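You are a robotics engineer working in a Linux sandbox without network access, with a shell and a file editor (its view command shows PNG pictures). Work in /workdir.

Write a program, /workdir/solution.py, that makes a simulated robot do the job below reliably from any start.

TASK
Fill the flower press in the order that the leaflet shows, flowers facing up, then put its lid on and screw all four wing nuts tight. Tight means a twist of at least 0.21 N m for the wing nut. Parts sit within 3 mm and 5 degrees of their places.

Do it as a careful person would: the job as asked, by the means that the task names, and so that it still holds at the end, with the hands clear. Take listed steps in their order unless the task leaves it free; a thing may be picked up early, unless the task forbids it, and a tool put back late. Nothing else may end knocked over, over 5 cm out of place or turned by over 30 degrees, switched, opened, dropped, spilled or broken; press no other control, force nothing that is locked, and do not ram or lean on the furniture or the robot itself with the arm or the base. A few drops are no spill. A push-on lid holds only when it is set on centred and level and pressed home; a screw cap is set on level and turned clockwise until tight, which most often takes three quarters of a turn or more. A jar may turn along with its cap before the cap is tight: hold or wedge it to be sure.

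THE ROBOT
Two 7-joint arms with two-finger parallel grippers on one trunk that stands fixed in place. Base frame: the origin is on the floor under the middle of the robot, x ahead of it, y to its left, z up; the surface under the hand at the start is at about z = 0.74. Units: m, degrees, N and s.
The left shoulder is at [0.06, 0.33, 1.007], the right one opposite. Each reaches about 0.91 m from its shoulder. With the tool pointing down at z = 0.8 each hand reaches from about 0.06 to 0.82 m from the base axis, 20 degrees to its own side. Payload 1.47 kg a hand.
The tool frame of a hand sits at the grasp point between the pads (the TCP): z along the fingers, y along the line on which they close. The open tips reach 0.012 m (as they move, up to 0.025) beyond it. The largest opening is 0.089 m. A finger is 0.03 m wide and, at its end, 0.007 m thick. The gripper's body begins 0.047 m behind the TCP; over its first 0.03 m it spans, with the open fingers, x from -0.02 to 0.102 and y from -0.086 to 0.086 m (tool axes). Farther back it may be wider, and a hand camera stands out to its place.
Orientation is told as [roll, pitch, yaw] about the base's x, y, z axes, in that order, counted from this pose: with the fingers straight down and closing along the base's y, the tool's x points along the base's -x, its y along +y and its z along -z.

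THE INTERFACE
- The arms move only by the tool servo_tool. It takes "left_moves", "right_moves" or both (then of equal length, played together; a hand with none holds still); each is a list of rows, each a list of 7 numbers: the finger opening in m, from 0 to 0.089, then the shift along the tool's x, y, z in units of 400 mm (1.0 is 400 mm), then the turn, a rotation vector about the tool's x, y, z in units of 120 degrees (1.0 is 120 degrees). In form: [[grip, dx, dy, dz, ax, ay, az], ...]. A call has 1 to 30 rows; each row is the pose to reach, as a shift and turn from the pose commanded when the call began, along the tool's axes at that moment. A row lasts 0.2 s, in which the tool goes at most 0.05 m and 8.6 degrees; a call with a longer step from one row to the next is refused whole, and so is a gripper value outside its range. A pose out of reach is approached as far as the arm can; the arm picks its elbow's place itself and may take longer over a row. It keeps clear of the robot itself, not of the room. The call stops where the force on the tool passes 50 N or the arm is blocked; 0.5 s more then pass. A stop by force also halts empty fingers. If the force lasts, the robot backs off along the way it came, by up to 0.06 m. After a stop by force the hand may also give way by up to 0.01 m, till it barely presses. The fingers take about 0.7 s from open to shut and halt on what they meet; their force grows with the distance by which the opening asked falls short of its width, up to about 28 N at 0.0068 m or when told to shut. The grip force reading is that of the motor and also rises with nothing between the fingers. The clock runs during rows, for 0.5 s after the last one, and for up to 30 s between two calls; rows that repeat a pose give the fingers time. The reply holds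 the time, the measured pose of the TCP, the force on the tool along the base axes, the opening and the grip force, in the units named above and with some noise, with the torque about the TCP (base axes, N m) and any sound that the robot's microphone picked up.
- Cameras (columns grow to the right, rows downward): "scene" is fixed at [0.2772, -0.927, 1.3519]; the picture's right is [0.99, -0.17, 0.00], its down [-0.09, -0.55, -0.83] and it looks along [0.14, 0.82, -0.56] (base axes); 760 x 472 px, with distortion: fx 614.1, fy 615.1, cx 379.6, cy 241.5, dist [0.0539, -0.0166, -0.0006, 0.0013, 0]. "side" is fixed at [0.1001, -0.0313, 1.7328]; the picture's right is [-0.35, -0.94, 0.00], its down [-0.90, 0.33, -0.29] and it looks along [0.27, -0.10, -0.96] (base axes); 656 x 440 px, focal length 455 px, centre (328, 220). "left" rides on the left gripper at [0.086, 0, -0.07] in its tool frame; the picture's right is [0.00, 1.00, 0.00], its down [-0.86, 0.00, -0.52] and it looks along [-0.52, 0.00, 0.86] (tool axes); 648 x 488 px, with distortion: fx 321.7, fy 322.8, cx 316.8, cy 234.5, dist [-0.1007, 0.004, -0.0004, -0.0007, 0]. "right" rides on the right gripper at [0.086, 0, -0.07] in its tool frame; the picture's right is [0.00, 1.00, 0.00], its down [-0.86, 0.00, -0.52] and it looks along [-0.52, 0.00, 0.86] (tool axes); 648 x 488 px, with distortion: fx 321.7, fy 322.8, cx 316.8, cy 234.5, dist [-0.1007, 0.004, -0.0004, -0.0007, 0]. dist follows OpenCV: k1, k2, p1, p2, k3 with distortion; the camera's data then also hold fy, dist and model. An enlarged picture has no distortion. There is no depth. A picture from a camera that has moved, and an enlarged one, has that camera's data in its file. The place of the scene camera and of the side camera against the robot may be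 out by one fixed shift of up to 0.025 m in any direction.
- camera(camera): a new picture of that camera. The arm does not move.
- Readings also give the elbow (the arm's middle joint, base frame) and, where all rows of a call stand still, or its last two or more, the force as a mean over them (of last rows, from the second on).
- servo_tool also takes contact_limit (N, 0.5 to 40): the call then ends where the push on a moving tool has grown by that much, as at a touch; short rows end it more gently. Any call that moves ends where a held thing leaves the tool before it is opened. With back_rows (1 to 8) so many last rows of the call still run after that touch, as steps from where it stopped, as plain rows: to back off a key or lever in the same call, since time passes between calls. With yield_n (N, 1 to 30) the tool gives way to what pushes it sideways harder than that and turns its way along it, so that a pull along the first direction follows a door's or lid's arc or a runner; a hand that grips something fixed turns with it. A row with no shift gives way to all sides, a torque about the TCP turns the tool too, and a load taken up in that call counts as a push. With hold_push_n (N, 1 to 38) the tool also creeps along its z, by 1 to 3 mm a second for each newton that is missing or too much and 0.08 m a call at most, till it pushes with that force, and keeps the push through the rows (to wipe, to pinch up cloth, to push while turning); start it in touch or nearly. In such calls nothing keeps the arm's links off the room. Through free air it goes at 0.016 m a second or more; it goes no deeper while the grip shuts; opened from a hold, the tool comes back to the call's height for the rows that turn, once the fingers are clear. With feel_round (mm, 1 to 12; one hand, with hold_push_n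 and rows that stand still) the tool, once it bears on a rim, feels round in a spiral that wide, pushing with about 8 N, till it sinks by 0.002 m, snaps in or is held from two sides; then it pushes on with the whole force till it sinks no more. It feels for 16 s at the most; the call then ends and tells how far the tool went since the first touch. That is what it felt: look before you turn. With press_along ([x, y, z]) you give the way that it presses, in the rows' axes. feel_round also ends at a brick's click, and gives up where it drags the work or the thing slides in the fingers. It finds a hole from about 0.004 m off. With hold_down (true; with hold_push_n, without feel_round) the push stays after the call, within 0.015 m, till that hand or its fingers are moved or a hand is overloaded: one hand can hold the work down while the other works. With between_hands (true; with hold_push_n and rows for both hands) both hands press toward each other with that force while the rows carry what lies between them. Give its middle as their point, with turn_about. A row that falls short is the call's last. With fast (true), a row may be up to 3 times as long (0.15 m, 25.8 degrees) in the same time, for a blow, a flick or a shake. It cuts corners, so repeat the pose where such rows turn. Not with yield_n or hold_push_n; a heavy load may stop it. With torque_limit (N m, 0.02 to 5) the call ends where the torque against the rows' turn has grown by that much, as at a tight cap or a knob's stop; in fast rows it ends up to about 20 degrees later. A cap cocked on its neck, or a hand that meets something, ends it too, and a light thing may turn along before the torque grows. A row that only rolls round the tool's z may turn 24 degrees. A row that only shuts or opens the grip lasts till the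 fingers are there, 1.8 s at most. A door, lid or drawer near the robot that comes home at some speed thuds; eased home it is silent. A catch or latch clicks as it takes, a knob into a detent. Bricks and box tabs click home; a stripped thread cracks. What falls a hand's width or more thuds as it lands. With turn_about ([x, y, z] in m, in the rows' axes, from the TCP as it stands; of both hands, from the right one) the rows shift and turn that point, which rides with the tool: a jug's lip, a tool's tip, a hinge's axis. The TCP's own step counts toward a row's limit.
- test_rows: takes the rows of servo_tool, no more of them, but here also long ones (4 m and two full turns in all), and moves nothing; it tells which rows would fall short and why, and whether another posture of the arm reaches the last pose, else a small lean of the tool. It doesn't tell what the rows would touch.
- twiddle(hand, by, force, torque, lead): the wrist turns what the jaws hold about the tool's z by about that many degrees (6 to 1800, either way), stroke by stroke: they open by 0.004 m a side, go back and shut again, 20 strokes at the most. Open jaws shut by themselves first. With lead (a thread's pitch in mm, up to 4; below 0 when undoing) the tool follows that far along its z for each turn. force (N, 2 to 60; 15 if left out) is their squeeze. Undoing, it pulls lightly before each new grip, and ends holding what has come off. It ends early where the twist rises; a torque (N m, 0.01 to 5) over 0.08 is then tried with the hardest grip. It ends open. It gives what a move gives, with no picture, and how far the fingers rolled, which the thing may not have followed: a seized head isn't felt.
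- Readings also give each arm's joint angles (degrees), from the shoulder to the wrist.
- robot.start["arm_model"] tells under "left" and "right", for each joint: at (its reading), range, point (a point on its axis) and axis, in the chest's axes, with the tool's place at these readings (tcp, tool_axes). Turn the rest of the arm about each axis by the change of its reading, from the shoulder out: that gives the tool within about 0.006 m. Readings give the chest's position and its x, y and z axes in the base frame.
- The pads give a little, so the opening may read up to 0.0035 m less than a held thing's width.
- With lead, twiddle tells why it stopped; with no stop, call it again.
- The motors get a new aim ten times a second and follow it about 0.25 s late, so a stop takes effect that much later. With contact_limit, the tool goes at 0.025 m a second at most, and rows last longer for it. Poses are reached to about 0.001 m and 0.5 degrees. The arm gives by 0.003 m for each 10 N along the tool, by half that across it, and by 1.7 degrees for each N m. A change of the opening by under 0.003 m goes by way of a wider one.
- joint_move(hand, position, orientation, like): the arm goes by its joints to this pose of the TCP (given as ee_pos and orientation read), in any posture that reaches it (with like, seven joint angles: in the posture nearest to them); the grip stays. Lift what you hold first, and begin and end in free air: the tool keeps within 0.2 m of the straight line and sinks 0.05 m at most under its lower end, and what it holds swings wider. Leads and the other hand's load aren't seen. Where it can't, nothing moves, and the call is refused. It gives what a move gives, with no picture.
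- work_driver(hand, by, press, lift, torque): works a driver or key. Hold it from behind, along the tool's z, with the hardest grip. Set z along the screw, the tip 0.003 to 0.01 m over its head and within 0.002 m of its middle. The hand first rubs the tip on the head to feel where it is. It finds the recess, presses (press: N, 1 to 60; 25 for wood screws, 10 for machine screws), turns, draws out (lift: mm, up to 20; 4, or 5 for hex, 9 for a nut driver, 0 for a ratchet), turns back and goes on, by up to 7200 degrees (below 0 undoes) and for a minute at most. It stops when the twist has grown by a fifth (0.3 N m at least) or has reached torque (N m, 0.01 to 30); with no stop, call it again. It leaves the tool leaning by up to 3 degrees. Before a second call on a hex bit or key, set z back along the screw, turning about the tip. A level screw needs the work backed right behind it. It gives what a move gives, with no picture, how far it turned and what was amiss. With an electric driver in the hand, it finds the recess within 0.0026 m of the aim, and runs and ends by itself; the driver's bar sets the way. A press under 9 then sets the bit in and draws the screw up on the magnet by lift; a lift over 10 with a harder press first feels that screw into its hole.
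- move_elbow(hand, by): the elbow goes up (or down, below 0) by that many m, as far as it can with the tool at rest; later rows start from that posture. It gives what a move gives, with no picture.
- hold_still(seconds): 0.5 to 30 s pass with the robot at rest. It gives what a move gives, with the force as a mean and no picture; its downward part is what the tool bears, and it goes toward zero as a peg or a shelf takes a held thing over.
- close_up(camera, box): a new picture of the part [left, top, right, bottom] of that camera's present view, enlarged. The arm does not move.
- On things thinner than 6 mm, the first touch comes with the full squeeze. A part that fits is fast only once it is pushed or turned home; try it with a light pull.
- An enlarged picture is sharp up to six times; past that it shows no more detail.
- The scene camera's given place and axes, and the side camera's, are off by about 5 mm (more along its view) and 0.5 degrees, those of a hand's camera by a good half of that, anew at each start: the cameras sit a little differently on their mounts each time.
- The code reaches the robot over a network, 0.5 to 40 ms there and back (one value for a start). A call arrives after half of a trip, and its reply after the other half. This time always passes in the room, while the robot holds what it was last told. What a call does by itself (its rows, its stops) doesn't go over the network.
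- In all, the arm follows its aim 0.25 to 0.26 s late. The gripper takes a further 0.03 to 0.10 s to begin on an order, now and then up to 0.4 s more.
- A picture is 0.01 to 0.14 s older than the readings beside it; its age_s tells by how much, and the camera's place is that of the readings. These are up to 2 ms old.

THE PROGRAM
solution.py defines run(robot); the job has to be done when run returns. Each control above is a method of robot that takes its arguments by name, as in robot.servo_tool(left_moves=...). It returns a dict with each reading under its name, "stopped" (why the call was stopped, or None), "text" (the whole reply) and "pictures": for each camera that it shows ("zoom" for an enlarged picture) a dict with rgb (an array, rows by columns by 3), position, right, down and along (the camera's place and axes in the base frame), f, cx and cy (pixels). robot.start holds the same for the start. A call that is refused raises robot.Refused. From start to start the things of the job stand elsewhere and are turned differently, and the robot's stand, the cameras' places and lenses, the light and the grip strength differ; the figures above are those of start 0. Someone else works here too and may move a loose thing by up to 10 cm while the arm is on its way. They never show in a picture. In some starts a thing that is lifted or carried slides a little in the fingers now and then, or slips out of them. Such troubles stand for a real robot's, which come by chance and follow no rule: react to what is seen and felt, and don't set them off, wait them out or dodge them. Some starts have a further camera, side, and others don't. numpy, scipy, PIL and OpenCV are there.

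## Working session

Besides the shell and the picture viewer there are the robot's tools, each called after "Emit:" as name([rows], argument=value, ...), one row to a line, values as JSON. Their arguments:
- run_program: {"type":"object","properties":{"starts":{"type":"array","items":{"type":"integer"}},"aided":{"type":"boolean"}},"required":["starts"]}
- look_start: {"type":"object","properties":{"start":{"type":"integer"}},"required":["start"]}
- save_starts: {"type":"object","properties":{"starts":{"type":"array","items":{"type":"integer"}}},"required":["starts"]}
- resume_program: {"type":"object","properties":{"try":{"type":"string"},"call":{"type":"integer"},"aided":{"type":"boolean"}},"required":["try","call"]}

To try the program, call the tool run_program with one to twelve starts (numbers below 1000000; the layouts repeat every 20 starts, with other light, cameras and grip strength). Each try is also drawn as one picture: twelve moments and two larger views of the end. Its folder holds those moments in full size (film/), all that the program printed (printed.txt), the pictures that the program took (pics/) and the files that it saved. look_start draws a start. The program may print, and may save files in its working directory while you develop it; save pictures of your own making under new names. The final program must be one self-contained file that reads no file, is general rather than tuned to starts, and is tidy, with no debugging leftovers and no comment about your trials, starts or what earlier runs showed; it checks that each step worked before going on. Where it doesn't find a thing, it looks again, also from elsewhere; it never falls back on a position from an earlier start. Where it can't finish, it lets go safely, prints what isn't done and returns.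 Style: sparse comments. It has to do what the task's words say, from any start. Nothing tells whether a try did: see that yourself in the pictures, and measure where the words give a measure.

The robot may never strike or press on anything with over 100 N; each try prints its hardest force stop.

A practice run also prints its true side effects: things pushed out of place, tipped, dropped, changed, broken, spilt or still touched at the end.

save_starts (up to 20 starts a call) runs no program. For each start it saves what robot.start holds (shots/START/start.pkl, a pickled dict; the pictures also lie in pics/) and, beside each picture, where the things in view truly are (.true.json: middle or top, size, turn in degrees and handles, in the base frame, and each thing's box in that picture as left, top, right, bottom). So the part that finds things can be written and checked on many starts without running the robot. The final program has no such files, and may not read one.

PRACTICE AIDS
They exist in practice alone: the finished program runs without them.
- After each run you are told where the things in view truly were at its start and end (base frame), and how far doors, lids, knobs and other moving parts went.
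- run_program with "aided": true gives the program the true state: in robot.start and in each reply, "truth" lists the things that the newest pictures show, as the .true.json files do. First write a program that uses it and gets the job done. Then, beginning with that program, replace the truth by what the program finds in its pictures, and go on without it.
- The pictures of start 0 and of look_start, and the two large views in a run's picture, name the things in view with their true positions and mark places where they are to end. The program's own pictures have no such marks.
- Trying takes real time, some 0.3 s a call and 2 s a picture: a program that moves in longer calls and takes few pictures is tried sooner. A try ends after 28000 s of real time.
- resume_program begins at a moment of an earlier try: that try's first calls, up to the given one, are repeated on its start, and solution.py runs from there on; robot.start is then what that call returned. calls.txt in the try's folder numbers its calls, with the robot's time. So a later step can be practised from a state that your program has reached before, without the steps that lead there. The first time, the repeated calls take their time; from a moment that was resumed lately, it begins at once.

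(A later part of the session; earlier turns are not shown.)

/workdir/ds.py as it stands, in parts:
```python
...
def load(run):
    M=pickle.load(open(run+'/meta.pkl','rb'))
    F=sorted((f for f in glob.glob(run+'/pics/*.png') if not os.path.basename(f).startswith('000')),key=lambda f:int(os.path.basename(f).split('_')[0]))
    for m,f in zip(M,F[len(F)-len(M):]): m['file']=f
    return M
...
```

View /workdir/v/a.png

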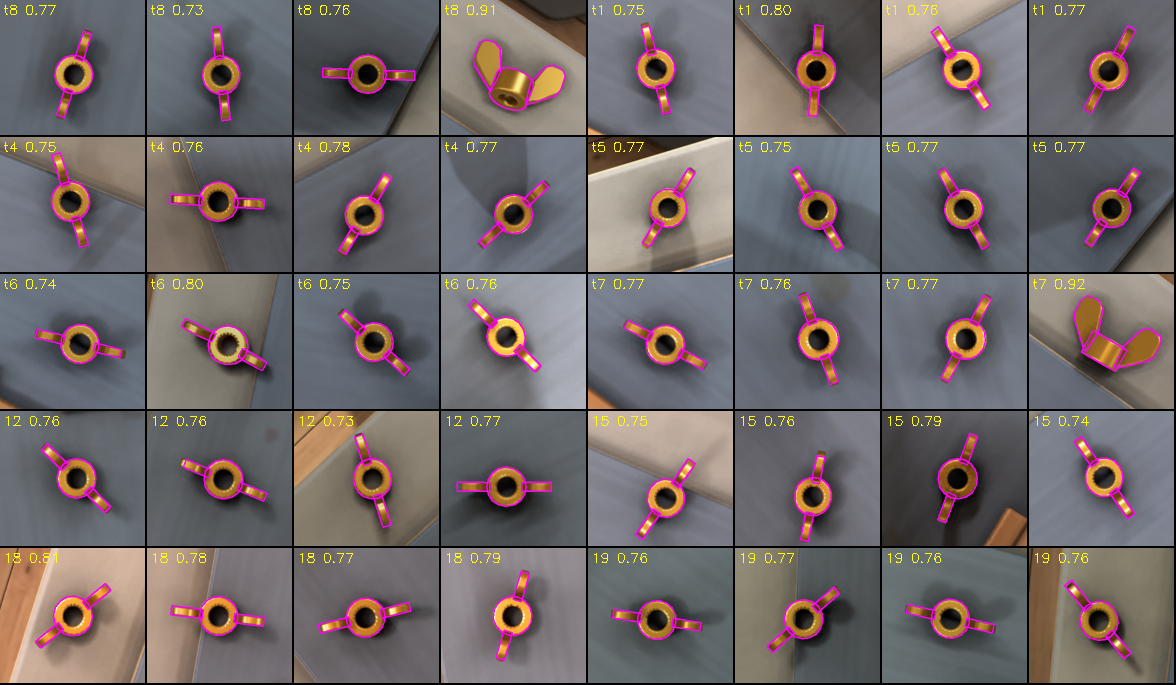

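```bash
cd /workdir && cat dev/e2.py; echo ------; cat dev/e4.py; echo ------; cat dev/e6.py
```

```text
TIP=0.023
REST=np.radians([0,0,0,90,0,60,0.])
def sheet(A,B,S,C,top,thick,al,tag):
    sg=A.sg
    a=np.radians(al); z=V(0,-sg*np.cos(a),-np.sin(a)); x=V(0,-sg*np.sin(a),np.cos(a)); R=np.stack([x,np.cross(z,x),z],1)
    off=V(0,sg*0.048,0)-TIP*z
    pre=S+off+V(0,sg*0.035,0)
    q,ok=A.kin.ik(pre+V(0,0,0.14),R,np.radians([-50,40,20,100,35,85,-140]),rest=REST)
    A.go([A.p[0],A.p[1],max(A.p[2],1.0)],g=0.02)
    A.jump(pre+V(0,0,0.14),R,np.degrees(q)); A.st('jump')
    B.go(V(C[0]-0.02,C[1]-sg*0.14,1.0),g=0.089); 
    B.jump(V(C[0]-0.02,C[1]-sg*0.07,1.0),R0,[40,0,0,100,0,70,-140]); B.st()
    A.go(pre,R); A.st('pre')
    A.go(S+off,R,step=0.01,hold=1); A.st('in')
    A.grip(0); A.st('shut')
    off=A.p-S; off[0]=0
    A.go(A.cp+V(0,0,0.03),step=0.01)
    A.go(A.cp+V(0,0,0.12)); 
    th=25
    Rl=rot(X,sg*th)@rot(Y,90)
    low=V(C[0],C[1]-sg*0.059,top+0.0015)+Rl@V(-thick/2,0,0)
    pl=low+Rl@(off+V(0,sg*0.06,0))
    A.go(pl+V(0,0,0.14),Rl@R); A.st('over')
    A.go(pl+V(0,sg*0.007,0.04),Rl@R)
    A.go(pl+V(0,sg*0.007,0.003),Rl@R,step=0.008)
    A.exact(pl,Rl@R,step=0.003,tol=0.0008,tries=2); A.st('down')
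    tr(B.shot(tag+'a',C,130),tag[0]=='c' and 'card' or 'blotter')
    lower=1 if A.R[2,1]<0 else -1
    w=0.018
    R1=A.cR
    z2=V(0,-sg*np.cos(np.pi/4),-np.sin(np.pi/4)); R2=np.stack([X,np.cross(z2,X),z2],1)
    th0=np.radians(th); poses=[]
    rv=Rot.from_matrix(R1.T@R2).as_rotvec(); n=12
    th1=np.arcsin((max(0.768,top+0.005)-top)/0.12)
    for i in range(1,n+1):
        k=i/n; Ri=R1@Rot.from_rotvec(rv*min(1,k*1.5)).as_matrix(); t=th0+(th1-th0)*k
        E=V(C[0],C[1]-sg*0.059+sg*0.12*np.cos(t),top+0.12*np.sin(t))
        ov=0.012+(0.004-0.012)*k
        d=Ri[:,2].copy(); d[0]=0; d/=np.linalg.norm(d)
        F=E+d*ov; wi=thick+(w-thick)*min(1,k*2)
        poses.append((F-Ri@V(0,lower*wi/2,TIP),Ri,wi))
    A.play(poses); A.st('low');  tr(B.shot(tag+'c',C,130),tag[0]=='c' and 'card' or 'blotter')
    A.go(A.cp+V(0,sg*0.010,0),step=0.002); A.st('out')
    A.go(A.cp+V(0,sg*0.01,0.03),step=0.015)
    tr(B.shot(tag+'d',C,130),tag[0]=='c' and 'card' or 'blotter')
    A.go(A.cp+V(0,sg*0.05,0.2))
def things(r,word): return [t for t in r['truth'] if word in t['name']]
def run(robot):
    t0=time.time(); s0=robot.start
    L,R=Arm(robot,'left',robot.start),Arm(robot,'right',robot.start)
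    C=V(*things(s0,'base')[0]['centre']); C[2]=0.758
    top=0.758
    for i,(cx,b) in enumerate(((0.03,(0.0345,-0.175)),(-0.045,(-0.0405,-0.315)),(-0.12,(-0.1155,-0.19)))):
        sheet(L,R,C+V(cx,0.325,0.05),C,top,0.003,8,'c%d'%i); top+=0.003
        sheet(R,L,C+V(*b,0.05),C,top,0.002,22,'b%d'%i); top+=0.002
    log('real',time.time()-t0)
------
TIP=0.023
def things(r,word): return [t for t in r['truth'] if word in t['name']]
def run(robot):
    t0=time.time(); s0=robot.start
    M=pickle.loads(MODEL)
    L,R=Arm(robot,'left',M),Arm(robot,'right',M)
    C=V(0.48,-0.185,0.757); lid=V(0.5,-0.017,0.757)
    L.go(V(0.45,0.15,1.05),g=0.089)
    # lid: bar along y, close along x
    Rl=down(90)
    q,ok=R.kin.ik(lid+V(0,0,0.2),Rl,np.radians([20,20,0,100,0,70,-60]))
    R.jump(lid+V(0,0,0.2),Rl,np.degrees(q)); R.st('jump')
    R.go(lid+V(0,0,0.08),g=0.04)
    R.shot('lid0',lid,150)
    R.exact(lid+V(0,0,0.003+TIP),step=0.02); R.st('at lid')
    R.grip(0); R.st('shut'); off=R.p-lid; off[0]=0
    R.go(R.cp+V(0,0,0.07),step=0.02); R.st('up')
    R.go(V(C[0],C[1],0.80)+off+V(0,0,0.009))
    R.exact(V(C[0],C[1],0.792)+off+V(0,0,0.009),tol=0.0005); R.st('over')
    R.shot('lid1')
    L.jump(V(C[0]-0.06,C[1]+0.17,0.93),rot(Z,-60)@rot(Y,-15)@R0,[40,0,0,100,0,70,-140]) if False else None
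    R.go(V(C[0],C[1],0.768)+off+V(0,0,0.009),step=0.002,contact_limit=5); R.st('down')
    tr(R.shot('lid2'),'lid')
    R.grip(0.04); R.go(R.cp+V(0,0,0.1)); tr(R.shot('lid3'),'')
    # nut
    n=V(0.419,-0.291,0.748); yaw=136-180
    R.go(n+V(0,0,0.15),down(yaw+180),g=0.02); R.st('nut over')
    R.go(n+V(0,0,0.06)); R.shot('nut0',n,60)
    R.exact(n+V(0,0,0.0095+TIP),step=0.01,tol=0.0005); R.st('at nut')
    R.grip(0); R.st('shut'); R.shot('nut1',n,60)
    R.go(R.cp+V(0,0,0.06),step=0.02); R.st('up'); tr(R.shot('nut2',R.p+V(0,0,-0.03),60),'nut')
    b=V(C[0]-0.054,C[1]-0.054,0.788)
    R.go(b+V(0,0,0.04+TIP),down(175)); R.st('over bolt')
    R.exact(b+V(0,0,0.012+TIP),step=0.01,tol=0.0005); R.st('at bolt'); tr(R.shot('nut3',b,60),'nut')
    log('real',time.time()-t0)
------
TIP=0.023
def run(robot):
    t0=time.time(); s0=robot.start
    def stack(r,tag):
        log('  S',tag,' | '.join('%s %d,%d,%d y%d t%d'%(t['name'].split()[-1][:4],*np.round((V(*t['centre'])-V(0.48,-0.185,0.757))*1000),t['yaw'],t['tilt']) for t in r['truth'] if np.hypot(t['centre'][0]-0.48,t['centre'][1]+0.185)<0.09 and 'board' not in t['name']))
    stack(s0,'start')
    M=pickle.loads(MODEL)
    L,R=Arm(robot,'left',M),Arm(robot,'right',M)
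    L.jump(V(0.45,0.1,1.05),R0,[40,0,0,100,0,70,-140])
    def look(tag): stack(robot.camera(camera='scene'),tag)
    def turn(a,dz=0,regrip=False,**kw):
        n=int(np.ceil(abs(a)/22.5)); p,Q=R.cp,R.cR
        rows=[]; a0=0
        if regrip:
            a0=-180
            rows=[[0.038,0,0,0,0,0,0]]+[[0.038,0,0,0,0,0,-22.5*(i+1)/120] for i in range(8)]+[[0,0,0,0,0,0,-1.5]]
        rows+=[[0,0,0,dz*(i+1)/n/0.4,0,0,(a0+a*(i+1)/n)/120] for i in range(n)]
        r=R.read(robot.servo_tool(right_moves=rows,**kw)); R.g=0
        R.cp=p+V(0,0,-dz); R.cR=Q@rot(Z,a+a0); R.tp,R.tR=R.cp,R.cR
        if r['stopped'] or 'hold_push_n' in kw: R.sync(); R.cp[:2]=p[:2]
        return r
    def yaw(): return np.degrees(np.arctan2(-R.R[1,0],-R.R[0,0]))
    B=[V(0.426,-0.239,0.788),V(0.534,-0.131,0.788),V(0.534,-0.239,0.788),V(0.426,-0.131,0.788)]
    N=[None,(V(0.484,-0.317,0.748),111),(V(0.605,-0.035,0.748),225),(V(0.356,0.052,0.748),254)]
    state=[]
    def spin(y):
        d=(y-yaw()+180)%360-180
        return down(y)
    for b,n in zip(B,N):
        if n:
            R.go(n[0]+V(0,0,0.12),down(200),g=0.02); R.go(n[0]+V(0,0,0.06),down(n[1]))
            R.exact(n[0]+V(0,0,0.0095+TIP),step=0.01); R.grip(0); R.st('shut')
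            R.go(R.cp+V(0,0,0.07),step=0.02); R.go(b+V(0,0,0.04+TIP),down(200)); R.go(R=down(275),turn=20)
            R.exact(b+V(0,0,0.012+TIP),step=0.01)
        else: R.go(R=down(275),turn=20)
        R.go(R.cp+V(0,0,-0.008),step=0.001,contact_limit=3); R.st('touch')
        turn(180,0.0005,torque_limit=0.12,hold_push_n=4); R.st('first')
        for i in range(9 if n is None else 14):
            r=turn(180,0.0005,True,torque_limit=0.12); R.st('turn %d'%i)
            if r['stopped']: break
        state.append((R.p[2],yaw())); R.grip(0.02); R.go(R.cp+V(0,0,0.05)); look('down')
        R.go(R=down(200),turn=20)
    for rnd in range(2):
      for k,b in enumerate(B):
        z,y=state[k]; y=190+(y-190)%180 if (y-190)%180<110 else 190+(y-190)%180-180
        R.go(V(b[0],b[1],z+0.04),down(y),g=0.02); R.go(V(b[0],b[1],z),step=0.015); R.grip(0); R.st('take')
        for i in range(4):
            r=turn(150 if i==0 else 180,0.0004,i>0,torque_limit=0.3); R.st('tight')
            if r['stopped']: break
        for i in range(3):
            turn(3); R.st('more')
        state[k]=(R.p[2],yaw()); R.grip(0.02); R.go(R.cp+V(0,0,0.05)); look('tight'); R.go(R=down(200),turn=20)
    log('real',time.time()-t0)
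```

```bash
cd /workdir && cat mock.py; cat dev/kin.py; cat summ2.py | head -30; python3 summ2.py
```

```text
import pickle,sys,json,glob,numpy as np,os,runpy
from scipy.spatial.transform import Rotation as Rot
D=np.diag([-1.,1,-1])
class Refused(Exception): pass
class Mock:
    Refused=Refused
    def __init__(s,k):
        s.start=pickle.load(open(f'/workdir/shots/{k}/start.pkl','rb')); s.t=0
        th={}
        for f in glob.glob(f'/workdir/shots/{k}/pics/*.true.json'):
            for t in json.load(open(f))['things']: th[(t['name'],tuple(t['centre']))]=t
        s.start['truth']=list(th.values()); s.st={}
        for n in ('left','right'): s.st[n]=[np.array(s.start[n+'_ee_pos']),D.copy(),0.089,s.start[n+'_joint angles'][-1]]
    def reply(s,pics=None):
        r=dict(s.start); r['time']=s.t; r['pictures']=pics or {}; r['text']=''
        for n,(p,R,w,q7) in s.st.items():
            r[n+'_ee_pos']=p; r[n+'_orientation']=Rot.from_matrix(R@D).as_euler('xyz',degrees=True); r[n+'_width']=max(w,0.0028); r[n+'_joint angles']=[0]*6+[q7]
        return r
    def servo_tool(s,**kw):
        for n in s.st:
            rows=kw.get(n+'_moves')
            if rows:
                assert 1<=len(rows)<=30; p0,R0,_,q7=s.st[n]; p,R=p0,R0; sg=1 if n=='left' else -1
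                az=lambda p,R: np.degrees(np.arctan2(*(p-0.247*R[:,2]-[0.06,0.33*sg,0])[1::-1]))
                for r in rows:
                    assert 0<=r[0]<=0.089
                    p1=p0+R0@np.array(r[1:4])*0.4; R1=R0@Rot.from_rotvec(np.radians(r[4:])*120).as_matrix()
                    rv=np.degrees(Rot.from_matrix(R.T@R1).as_rotvec())
                    assert np.linalg.norm(p1-p)<0.0501 and (np.linalg.norm(rv)<8.6 or (np.linalg.norm(rv[:2])<0.01 and abs(rv[2])<24)),(p1-p,rv)
                    q7-=sg*(rv[2]+az(p1,R1)-az(p,R)); p,R=p1,R1; s.t+=0.2
                s.st[n]=[p,R,r[0],q7]
        s.t+=0.5; return s.reply()
    def camera(s,camera): return s.reply({camera:s.start['pictures'][camera]})
    def close_up(s,camera,box):
        assert 0<=box[0]<box[2]<=648 and 0<=box[1]<box[3]<=488,box
        return dict(stopped=None,text='',truth=s.start['truth'],pictures={'zoom':s.start['pictures'][camera]})
    def hold_still(s,seconds): s.t+=seconds; return s.reply()
if __name__=='__main__':
    os.makedirs('/tmp/mock',exist_ok=True); os.chdir('/tmp/mock')
    for k in sys.argv[1:]: runpy.run_path('/workdir/solution.py')['run'](Mock(int(k)))
import numpy as np
from scipy.spatial.transform import Rotation as Rot
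def rodr(a,t):
    K=np.array([[0,-a[2],a[1]],[a[2],0,-a[0]],[-a[1],a[0],0]])
    return np.eye(3)+np.sin(t)*K+(1-np.cos(t))*K@K
class Kin:
    def __init__(s,start,name):
        m=start['arm_model'][name]; C=np.array(start['chest axes']).T; c=np.array(start['chest position'])
        s.q0=np.radians(m['at']); s.lim=np.radians(m['range'])
        s.P=np.array(m['point'])@C.T+c; s.A=np.array(m['axis'])@C.T; s.A/=np.linalg.norm(s.A,axis=1)[:,None]
        s.t=C@np.array(m['tcp'])+c; s.T=Rot.from_matrix(C@np.array(m['tool_axes']).T).as_matrix()
    def fk(s,q):
        R=np.eye(3); t=np.zeros(3); P=np.zeros((7,3)); A=np.zeros((7,3))
        for i in range(7):
            P[i]=R@s.P[i]+t; A[i]=R@s.A[i]
            M=rodr(s.A[i],q[i]-s.q0[i]); t=t+R@(s.P[i]-M@s.P[i]); R=R@M
        return R@s.t+t,R@s.T,P,A
    def ik(s,p,R,q,it=60,rest=None):
        q=q.copy()
        for k in range(it):
            t,T,P,A=s.fk(q)
            e=np.r_[p-t,0.3*Rot.from_matrix(R@T.T).as_rotvec()]
            if np.linalg.norm(e)<3e-4 and (rest is None or k>15): return q,True
            J=np.vstack([np.cross(A,t-P).T,0.3*A.T])
            Ji=J.T@np.linalg.inv(J@J.T+1e-4*np.eye(6))
            d=Ji@e
            if rest is not None and k<it-10: d+=(np.eye(7)-Ji@J)@(rest-q)*0.2*np.array([1,1,1,1,1,1,0])
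            d*=min(1,0.4/np.abs(d).max())
            q=np.clip(q+d,s.lim[:,0]+0.03,s.lim[:,1]-0.03)
        return q,np.linalg.norm(e)<1e-3
import json,pickle,glob,sys,numpy as np
for s in range(20):
    d=pickle.load(open(f'shots/{s}/start.pkl','rb'))
    th={}
    for f in glob.glob(f'shots/{s}/pics/*.true.json'):
        for t in json.load(open(f))['things']:
            th[(t['name'],tuple(t['centre']))]=t
    T=list(th.values()); b=[t for t in T if 'base' in t['name']][0]; c=np.array(b['centre'])
    rel=lambda t:'(%d,%d|%d%s)'%(*np.round((np.array(t['centre'])-c)[:2]*1000),t['yaw'],'' if t['tilt']<3 else ' t%d'%t['tilt'])
    print(s,'side' if 'side' in d['pictures'] else '    ',b['centre'][:2],b['yaw'],'L',np.round(d['left_ee_pos'],2),'R',np.round(d['right_ee_pos'],2),'lid',*[rel(t) for t in T if 'lid' in t['name']],'nuts',*[rel(t) for t in T if 'nut' in t['name']], np.round(d['chest position'],3))
0 side [0.48, -0.185] -90.0 L [0.42 0.2  1.07] R [ 0.41 -0.22  1.08] lid (20,168|-90) nuts (4,-132|111) (125,150|-135) (-124,237|-106) (-61,-106|136) [-0.    -0.     1.007]
1 side [0.63, -0.085] -90.0 L [0.42 0.3  1.03] R [ 0.38 -0.08  1.09] lid (20,168|-90) nuts (-90,393|-47) (129,177|-175) (101,-66|39) (-115,120|-75) [-0.    -0.     1.007]
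2 side [0.53, -0.135] -90.0 L [0.43 0.18 1.07] R [ 0.41 -0.21  1.07] lid (20,168|-90) nuts (-116,232|58) (-184,-116|122) (-178,-194|-77) (122,-151|-81) [-0.     0.     1.007]
3 side [0.58, -0.235] -90.0 L [0.39 0.55 1.08] R [ 0.47 -0.36  0.99] lid (20,168|-90) nuts (61,319|-68) (94,-151|-90) (-96,-77|-54) (103,4|164) [0.    0.    1.007]
4 side [0.58, -0.135] -90.0 L [0.43 0.17 1.07] R [ 0.51 -0.2   0.99] lid (-95,164|82) nuts (119,278|-58) (133,-64|38) (15,159|-87) (-155,-293|157) [ 0.    -0.     1.007]
5 side [0.43, -0.135] -90.0 L [0.45 0.11 0.99] R [ 0.42 -0.19  1.04] lid (-8,167|160) nuts (-181,-15|-48) (-18,-137|135) (103,-189|76) (7,-386|6) [-0.    -0.     1.007]
6 side [0.53, -0.185] -90.0 L [0.44 0.13 1.04] R [ 0.59 -0.3   1.  ] lid (-71,165|20) nuts (70,259|10) (94,25|-77) (-171,-222|164 t11) (27,-279|58) [-0.    -0.     1.007]
7 side [0.48, -0.035] -90.0 L [0.43 0.43 1.06] R [ 0.46 -0.03  1.06] lid (20,168|-90) nuts (93,-32|-81) (-121,188|71) (-87,125|-135) (-174,250|96 t90) [ 0.    -0.     1.007]
8 side [0.48, -0.135] -90.0 L [0.46 0.19 0.99] R [ 0.42 -0.19  1.06] lid (20,168|-90) nuts (-115,125|85) (-182,220|101 t119) (86,-137|-139) (-7,-385|-65) [-0.     0.     1.007]
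9 side [0.43, -0.085] -90.0 L [0.55 0.34 1.  ] R [ 0.39 -0.06  1.08] lid (20,168|-90) nuts (-82,103|-133) (-178,314|-100 t119) (-110,219|158) (-79,-242|-168) [-0.    -0.     1.007]
10 side [0.63, -0.185] -90.0 L [0.45 0.13 1.02] R [ 0.42 -0.2   1.08] lid (60,166|99) nuts (71,-117|-156) (-73,-156|-37) (-182,80|-153) (-65,-101|71) [-0.    -0.     1.007]
11 side [0.63, -0.135] -90.0 L [0.5  0.2  0.99] R [ 0.36 -0.15  1.09] lid (20,168|-90) nuts (-100,87|-41) (-54,-204|-35) (-182,-96|-139) (-153,253|-103) [-0.    -0.     1.007]
12 side [0.53, -0.035] -90.0 L [0.47 0.45 1.07] R [ 0.53 -0.1   0.99] lid (20,168|-90) nuts (-71,-96|-52) (62,275|-115) (-131,-275|-7) (-184,-183|-24) [-0.    -0.     1.007]
13 side [0.58, -0.085] -90.0 L [0.42 0.19 1.05] R [ 0.44 -0.15  1.06] lid (20,168|-90) nuts (125,132|-5) (-94,-23|-145) (-1,-196|151) (-169,-182|-118) [-0.    -0.     1.007]
14 side [0.63, -0.135] -90.0 L [0.42 0.27 1.04] R [ 0.37 -0.13  1.09] lid (-9,173|12) nuts (94,33|-142) (127,85|-38) (-186,-206|129) (-168,227|59) [-0.     0.     1.007]
15 side [0.53, -0.035] -90.0 L [0.37 0.28 1.09] R [ 0.38 -0.11  1.09] lid (20,168|-90) nuts (-16,301|-79) (110,61|178) (134,-164|-13) (5,-257|-144) [-0.     0.     1.007]
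16 side [0.63, -0.135] -90.0 L [0.43 0.23 1.  ] R [ 0.43 -0.18  1.03] lid (20,168|-90) nuts (127,42|-140) (112,-79|46) (77,-219|-116) (-135,126|111) [-0.    -0.     1.007]
17 side [0.48, -0.235] -90.0 L [0.46 0.07 1.04] R [ 0.29 -0.66  1.02] lid (20,168|-90) nuts (-148,353|129) (-87,141|136) (-79,203|99) (-148,-321|-158) [-0.     0.     1.007]
18 side [0.58, -0.185] -90.0 L [0.41 0.21 1.08] R [ 0.36 -0.17  1.09] lid (20,168|-90) nuts (-186,-122|57) (-155,-53|-177) (-133,-281|155) (-133,113|-116) [0.    0.    1.007]
19 side [0.58, -0.135] -90.0 L [0.43 0.16 1.04] R [ 0.44 -0.25  1.06] lid (-100,172|77) nuts (-13,-103|-63) (-157,-195|-137) (113,-144|-88) (-185,-238|136) [0.    0.    1.007]
```

```bash
cd /workdir; python3 - <<'E'
import pickle,numpy as np
d=pickle.load(open('shots/0/start.pkl','rb'))
for n in ('left','right'): print(np.array(d['arm_model'][n]['range']).round().tolist())
for s in range(20):
    d=pickle.load(open(f'shots/{s}/start.pkl','rb')); print(s,np.round(d['left_joint angles']).astype(int),np.round(d['right_joint angles']).astype(int),end=' | ' if s%2==0 else '\n')
E
grep -n "def jump" -A12 dev/lib1.py 2>/dev/null | head -30; ls dev
```

```text
[[-175.0, 175.0], [-116.0, 118.0], [-175.0, 175.0], [-3.0, 181.0], [-175.0, 175.0], [-95.0, 178.0], [-175.0, 175.0]]
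[[-175.0, 175.0], [-116.0, 118.0], [-175.0, 175.0], [-3.0, 181.0], [-175.0, 175.0], [-95.0, 178.0], [-175.0, 175.0]]
0 [  38  -20  -15  119   -5   81 -155] [  78  -34  -44  118  -23   88 -140] | 1 [  55  -32  -40  128  -20   78 -156] [  44  -14   -5  111   -1   83 -141]
2 [  39  -16  -14  117   -4   79 -154] [  79  -34  -46  120  -23   85 -139] | 3 [-57 -16  20 114   5  81 141] [  75  -36  -65  124  -34   76 -156]
4 [  40  -14  -14  114   -3   80 -153] [ -71   27   98  114  -29   72 -142] | 5 [  27   -4    3  118    0   66 -150] [  81  -29  -48  123  -22   79 -139]
6 [  52  -10  -23  115   -4   75 -149] [ -58   39   84   95  -39   82 -150] | 7 [-62 -26  38 120  16  81 150] [  25    5   13   96   -1   79 -142]
8 [  81  -19  -56  123  -17   69 -147] [  82  -29  -48  118  -21   83 -139] | 9 [-103  -27   89  107   28   75  158] [  36  -10    4  109    1   81 -141]
10 [  41   -8  -12  117   -2   70 -150] [  80  -31  -46  118  -22   86 -139] | 11 [ 102  -21  -76  116  -22   70 -146] [  59  -26  -21  120   -9   84 -140]
12 [-82 -21  55 110  17  82 149] [   2   10   27  102   -5   69 -150] | 13 [  39  -19  -15  122   -5   76 -154] [  87  -20  -52  114  -16   79 -140]
14 [  32  -23  -18  126   -7   76 -163] [  60  -24  -21  119   -9   84 -139] | 15 [  53  -38  -29  124  -17   90 -151] [  48  -19  -11  116   -4   82 -142]
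16 [  34  -19  -17  130   -6   68 -160] [  82  -27  -49  122  -21   77 -139] | 17 [  29   -1    4  106    0   76 -147] [-76 -16  18 123   5  72 120]
18 [  37  -22  -15  120   -6   81 -156] [  63  -31  -25  122  -12   86 -138] | 19 [  40  -14  -14  119   -4   75 -153] [  93  -44  -57  116  -36   92 -136]
58:    def jump(s,p,R,like=None):
59-        kw={} if like is None else {'like':[float(v) for v in like]}
60-        e=Rot.from_matrix(R@R0).as_euler('xyz',degrees=True)
61-        r=s.read(s.robot.joint_move(hand=s.n,position=[float(v) for v in p],orientation=[float(v) for v in e],**kw)); s.tp,s.tR=p,R; s.cp,s.cR=np.array(p),R; return r
62-    def st(s,tag=''):
63-        log(tag,s.n,'t',s.r['time'],'p',s.p,'err',np.round((s.p-s.tp)*1000,1),'rerr',np.round(ang(s.R,s.tR),1),'w',s.w,'f',s.f,'m',s.m,'q',s.q.round().astype(int))
64-    def shot(s,name,P=None,half=100):
65-        if P is None: pic=s.robot.camera(camera=s.n); r=pic; pic=pic['pictures'][s.n]
66-        else:
67-            c=dict(position=s.p+s.R@V(0.086,0,-0.07),right=s.R@Y,down=s.R@V(-0.856,0,-0.517),along=s.R@V(-0.517,0,0.856),f=321.7,cx=316.8,cy=234.5)
68-            u,v=project(c,np.array(P))[0]; u=np.clip(u,half,648-half); v=np.clip(v,half*.75,488-half*.75)
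69-            r=s.robot.close_up(camera=s.n,box=[int(u-half),int(v-half*0.75),int(u+half),int(v+half*0.75)]); pic=r['pictures']['zoom']
70-        save(name,pic); return r
d1.py
e1.py
e2.py
e3.py
e4.py
e5.py
e6.py
e7.py
hooks.py
kin.py
lib0.py
lib1.py
model0.py
```

```bash
cd /workdir && ls runs | tr '\n' ' '; grep -h "^jump\|^down\|^in " runs/006_start0/log.txt runs/006_start9/log.txt | sed 's/err.* q/q/' | head -40
```

```text
002_start0 003_start0 004_start0 005_start0 005_start21 005_start42 005_start63 006_start0 006_start10 006_start9 007_start0 008_start0 009_start0 010_start0 011_start1 011_start7 011_start8 012_start1 012_start7 012_start8 013_start8 014_start1 014_start12 014_start15 014_start18 014_start19 014_start4 014_start5 014_start6 014_start7 jump left t 3.5 p [0.5099 0.2457 0.9515] q [ -30   22   11  120   67   94 -142]
in left t 9.2 p [0.5099 0.2108 0.8108] q [ -26   41   12  117   68   82 -155]
down left t 19.6 p [ 0.4823 -0.1259  0.8161] q [  8  41  29 108  82  42 -47]
jump right t 30.7 p [ 0.5142 -0.4648  0.9568] q [ -53   33   17   92   42  102 -134]
in right t 38.0 p [ 0.514  -0.4286  0.8168] q [ -50   44   17   99   40   87 -144]
down right t 48.4 p [ 0.4894 -0.242   0.8176] q [-27  40  16 106  40  85 -47]
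jump left t 59.3 p [0.435  0.2456 0.9519] q [ -24   11    0  134   66   97 -148]
in left t 66.6 p [0.4341 0.2112 0.8103] q [ -21   33    3  131   70   86 -164]
down left t 79.1 p [ 0.4826 -0.1262  0.8216] q [ 12  39  24 108  84  45 -46]
jump right t 91.3 p [ 0.4397 -0.6038  0.9567] q [ -70   46   24   72   28  116 -135]
in right t 99.3 p [ 0.4398 -0.5694  0.8163] q [ -68   53   22   84   24  100 -144]
down right t 109.5 p [ 0.4878 -0.2426  0.8229] q [-33  40  23 107  37  83 -44]
jump left t 121.1 p [0.3595 0.2461 0.951 ] q [  -3    1  -27  147   60   99 -152]
in left t 128.4 p [0.3601 0.2108 0.8108] q [  -2   28  -19  143   72   93 -174]
down left t 141.3 p [ 0.4833 -0.126   0.8266] q [ 26  36   7 108  90  54 -46]
jump right t 152.2 p [ 0.3648 -0.4797  0.9565] q [ -47   16   -6  114   37  109 -152]
in right t 159.5 p [ 0.3652 -0.444   0.8172] q [ -45   29   -4  122   39   91 -162]
down right t 172.7 p [ 0.4888 -0.2427  0.8286] q [-19  37   7 105  44  90 -49]
jump left t 7.8 p [0.4596 0.3453 0.9514] q [ -42   22    8  119   56  103 -146]
in left t 13.2 p [0.4601 0.3109 0.811 ] q [ -38   40    9  118   56   90 -158]
down left t 23.6 p [ 0.4335 -0.0261  0.8158] q [ -5  29  31 128  83  49 -56]
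jump right t 34.6 p [ 0.4643 -0.365   0.9571] q [ -34   15    0  117   51   98 -142]
in right t 41.1 p [ 0.4643 -0.3296  0.8168] q [ -30   30    2  122   54   82 -154]
down right t 51.5 p [ 0.4387 -0.1436  0.8177] q [-12  30  11 121  53  78 -51]
jump left t 62.1 p [0.3846 0.3457 0.9509] q [ -36   13   -6  130   52  107 -153]
in left t 69.2 p [0.3845 0.3108 0.8109] q [ -33   33   -2  131   55   92 -167]
down left t 83.0 p [ 0.4326 -0.0264  0.821 ] q [ -2  27  27 128  84  52 -55]
jump right t 94.3 p [ 0.3892 -0.5045  0.9564] q [ -54   22    1  106   37  110 -149]
in right t 101.3 p [ 0.3888 -0.4693  0.8165] q [ -51   34    3  114   37   92 -158]
down right t 113.0 p [ 0.4388 -0.1426  0.8232] q [-18  30  18 121  51  76 -48]
jump left t 123.5 p [0.3106 0.3464 0.9512] q [ -31    5  -17  141   44  108 -158]
in left t 130.6 p [0.3103 0.3107 0.8112] q [ -30   28  -12  141   50   93 -175]
down left t 143.4 p [ 0.4329 -0.026   0.8259] q [  3  25  22 128  85  54 -55]
jump right t 153.8 p [ 0.3146 -0.3792  0.9566] q [ -17   -3  -32  138   38  102 -151]
in right t 160.9 p [ 0.3142 -0.3448  0.8166] q [ -16   18  -26  143   48   87 -170]
down right t 171.4 p [ 0.439  -0.1432  0.8278] q [  1  28  -2 120  58  83 -53]
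```

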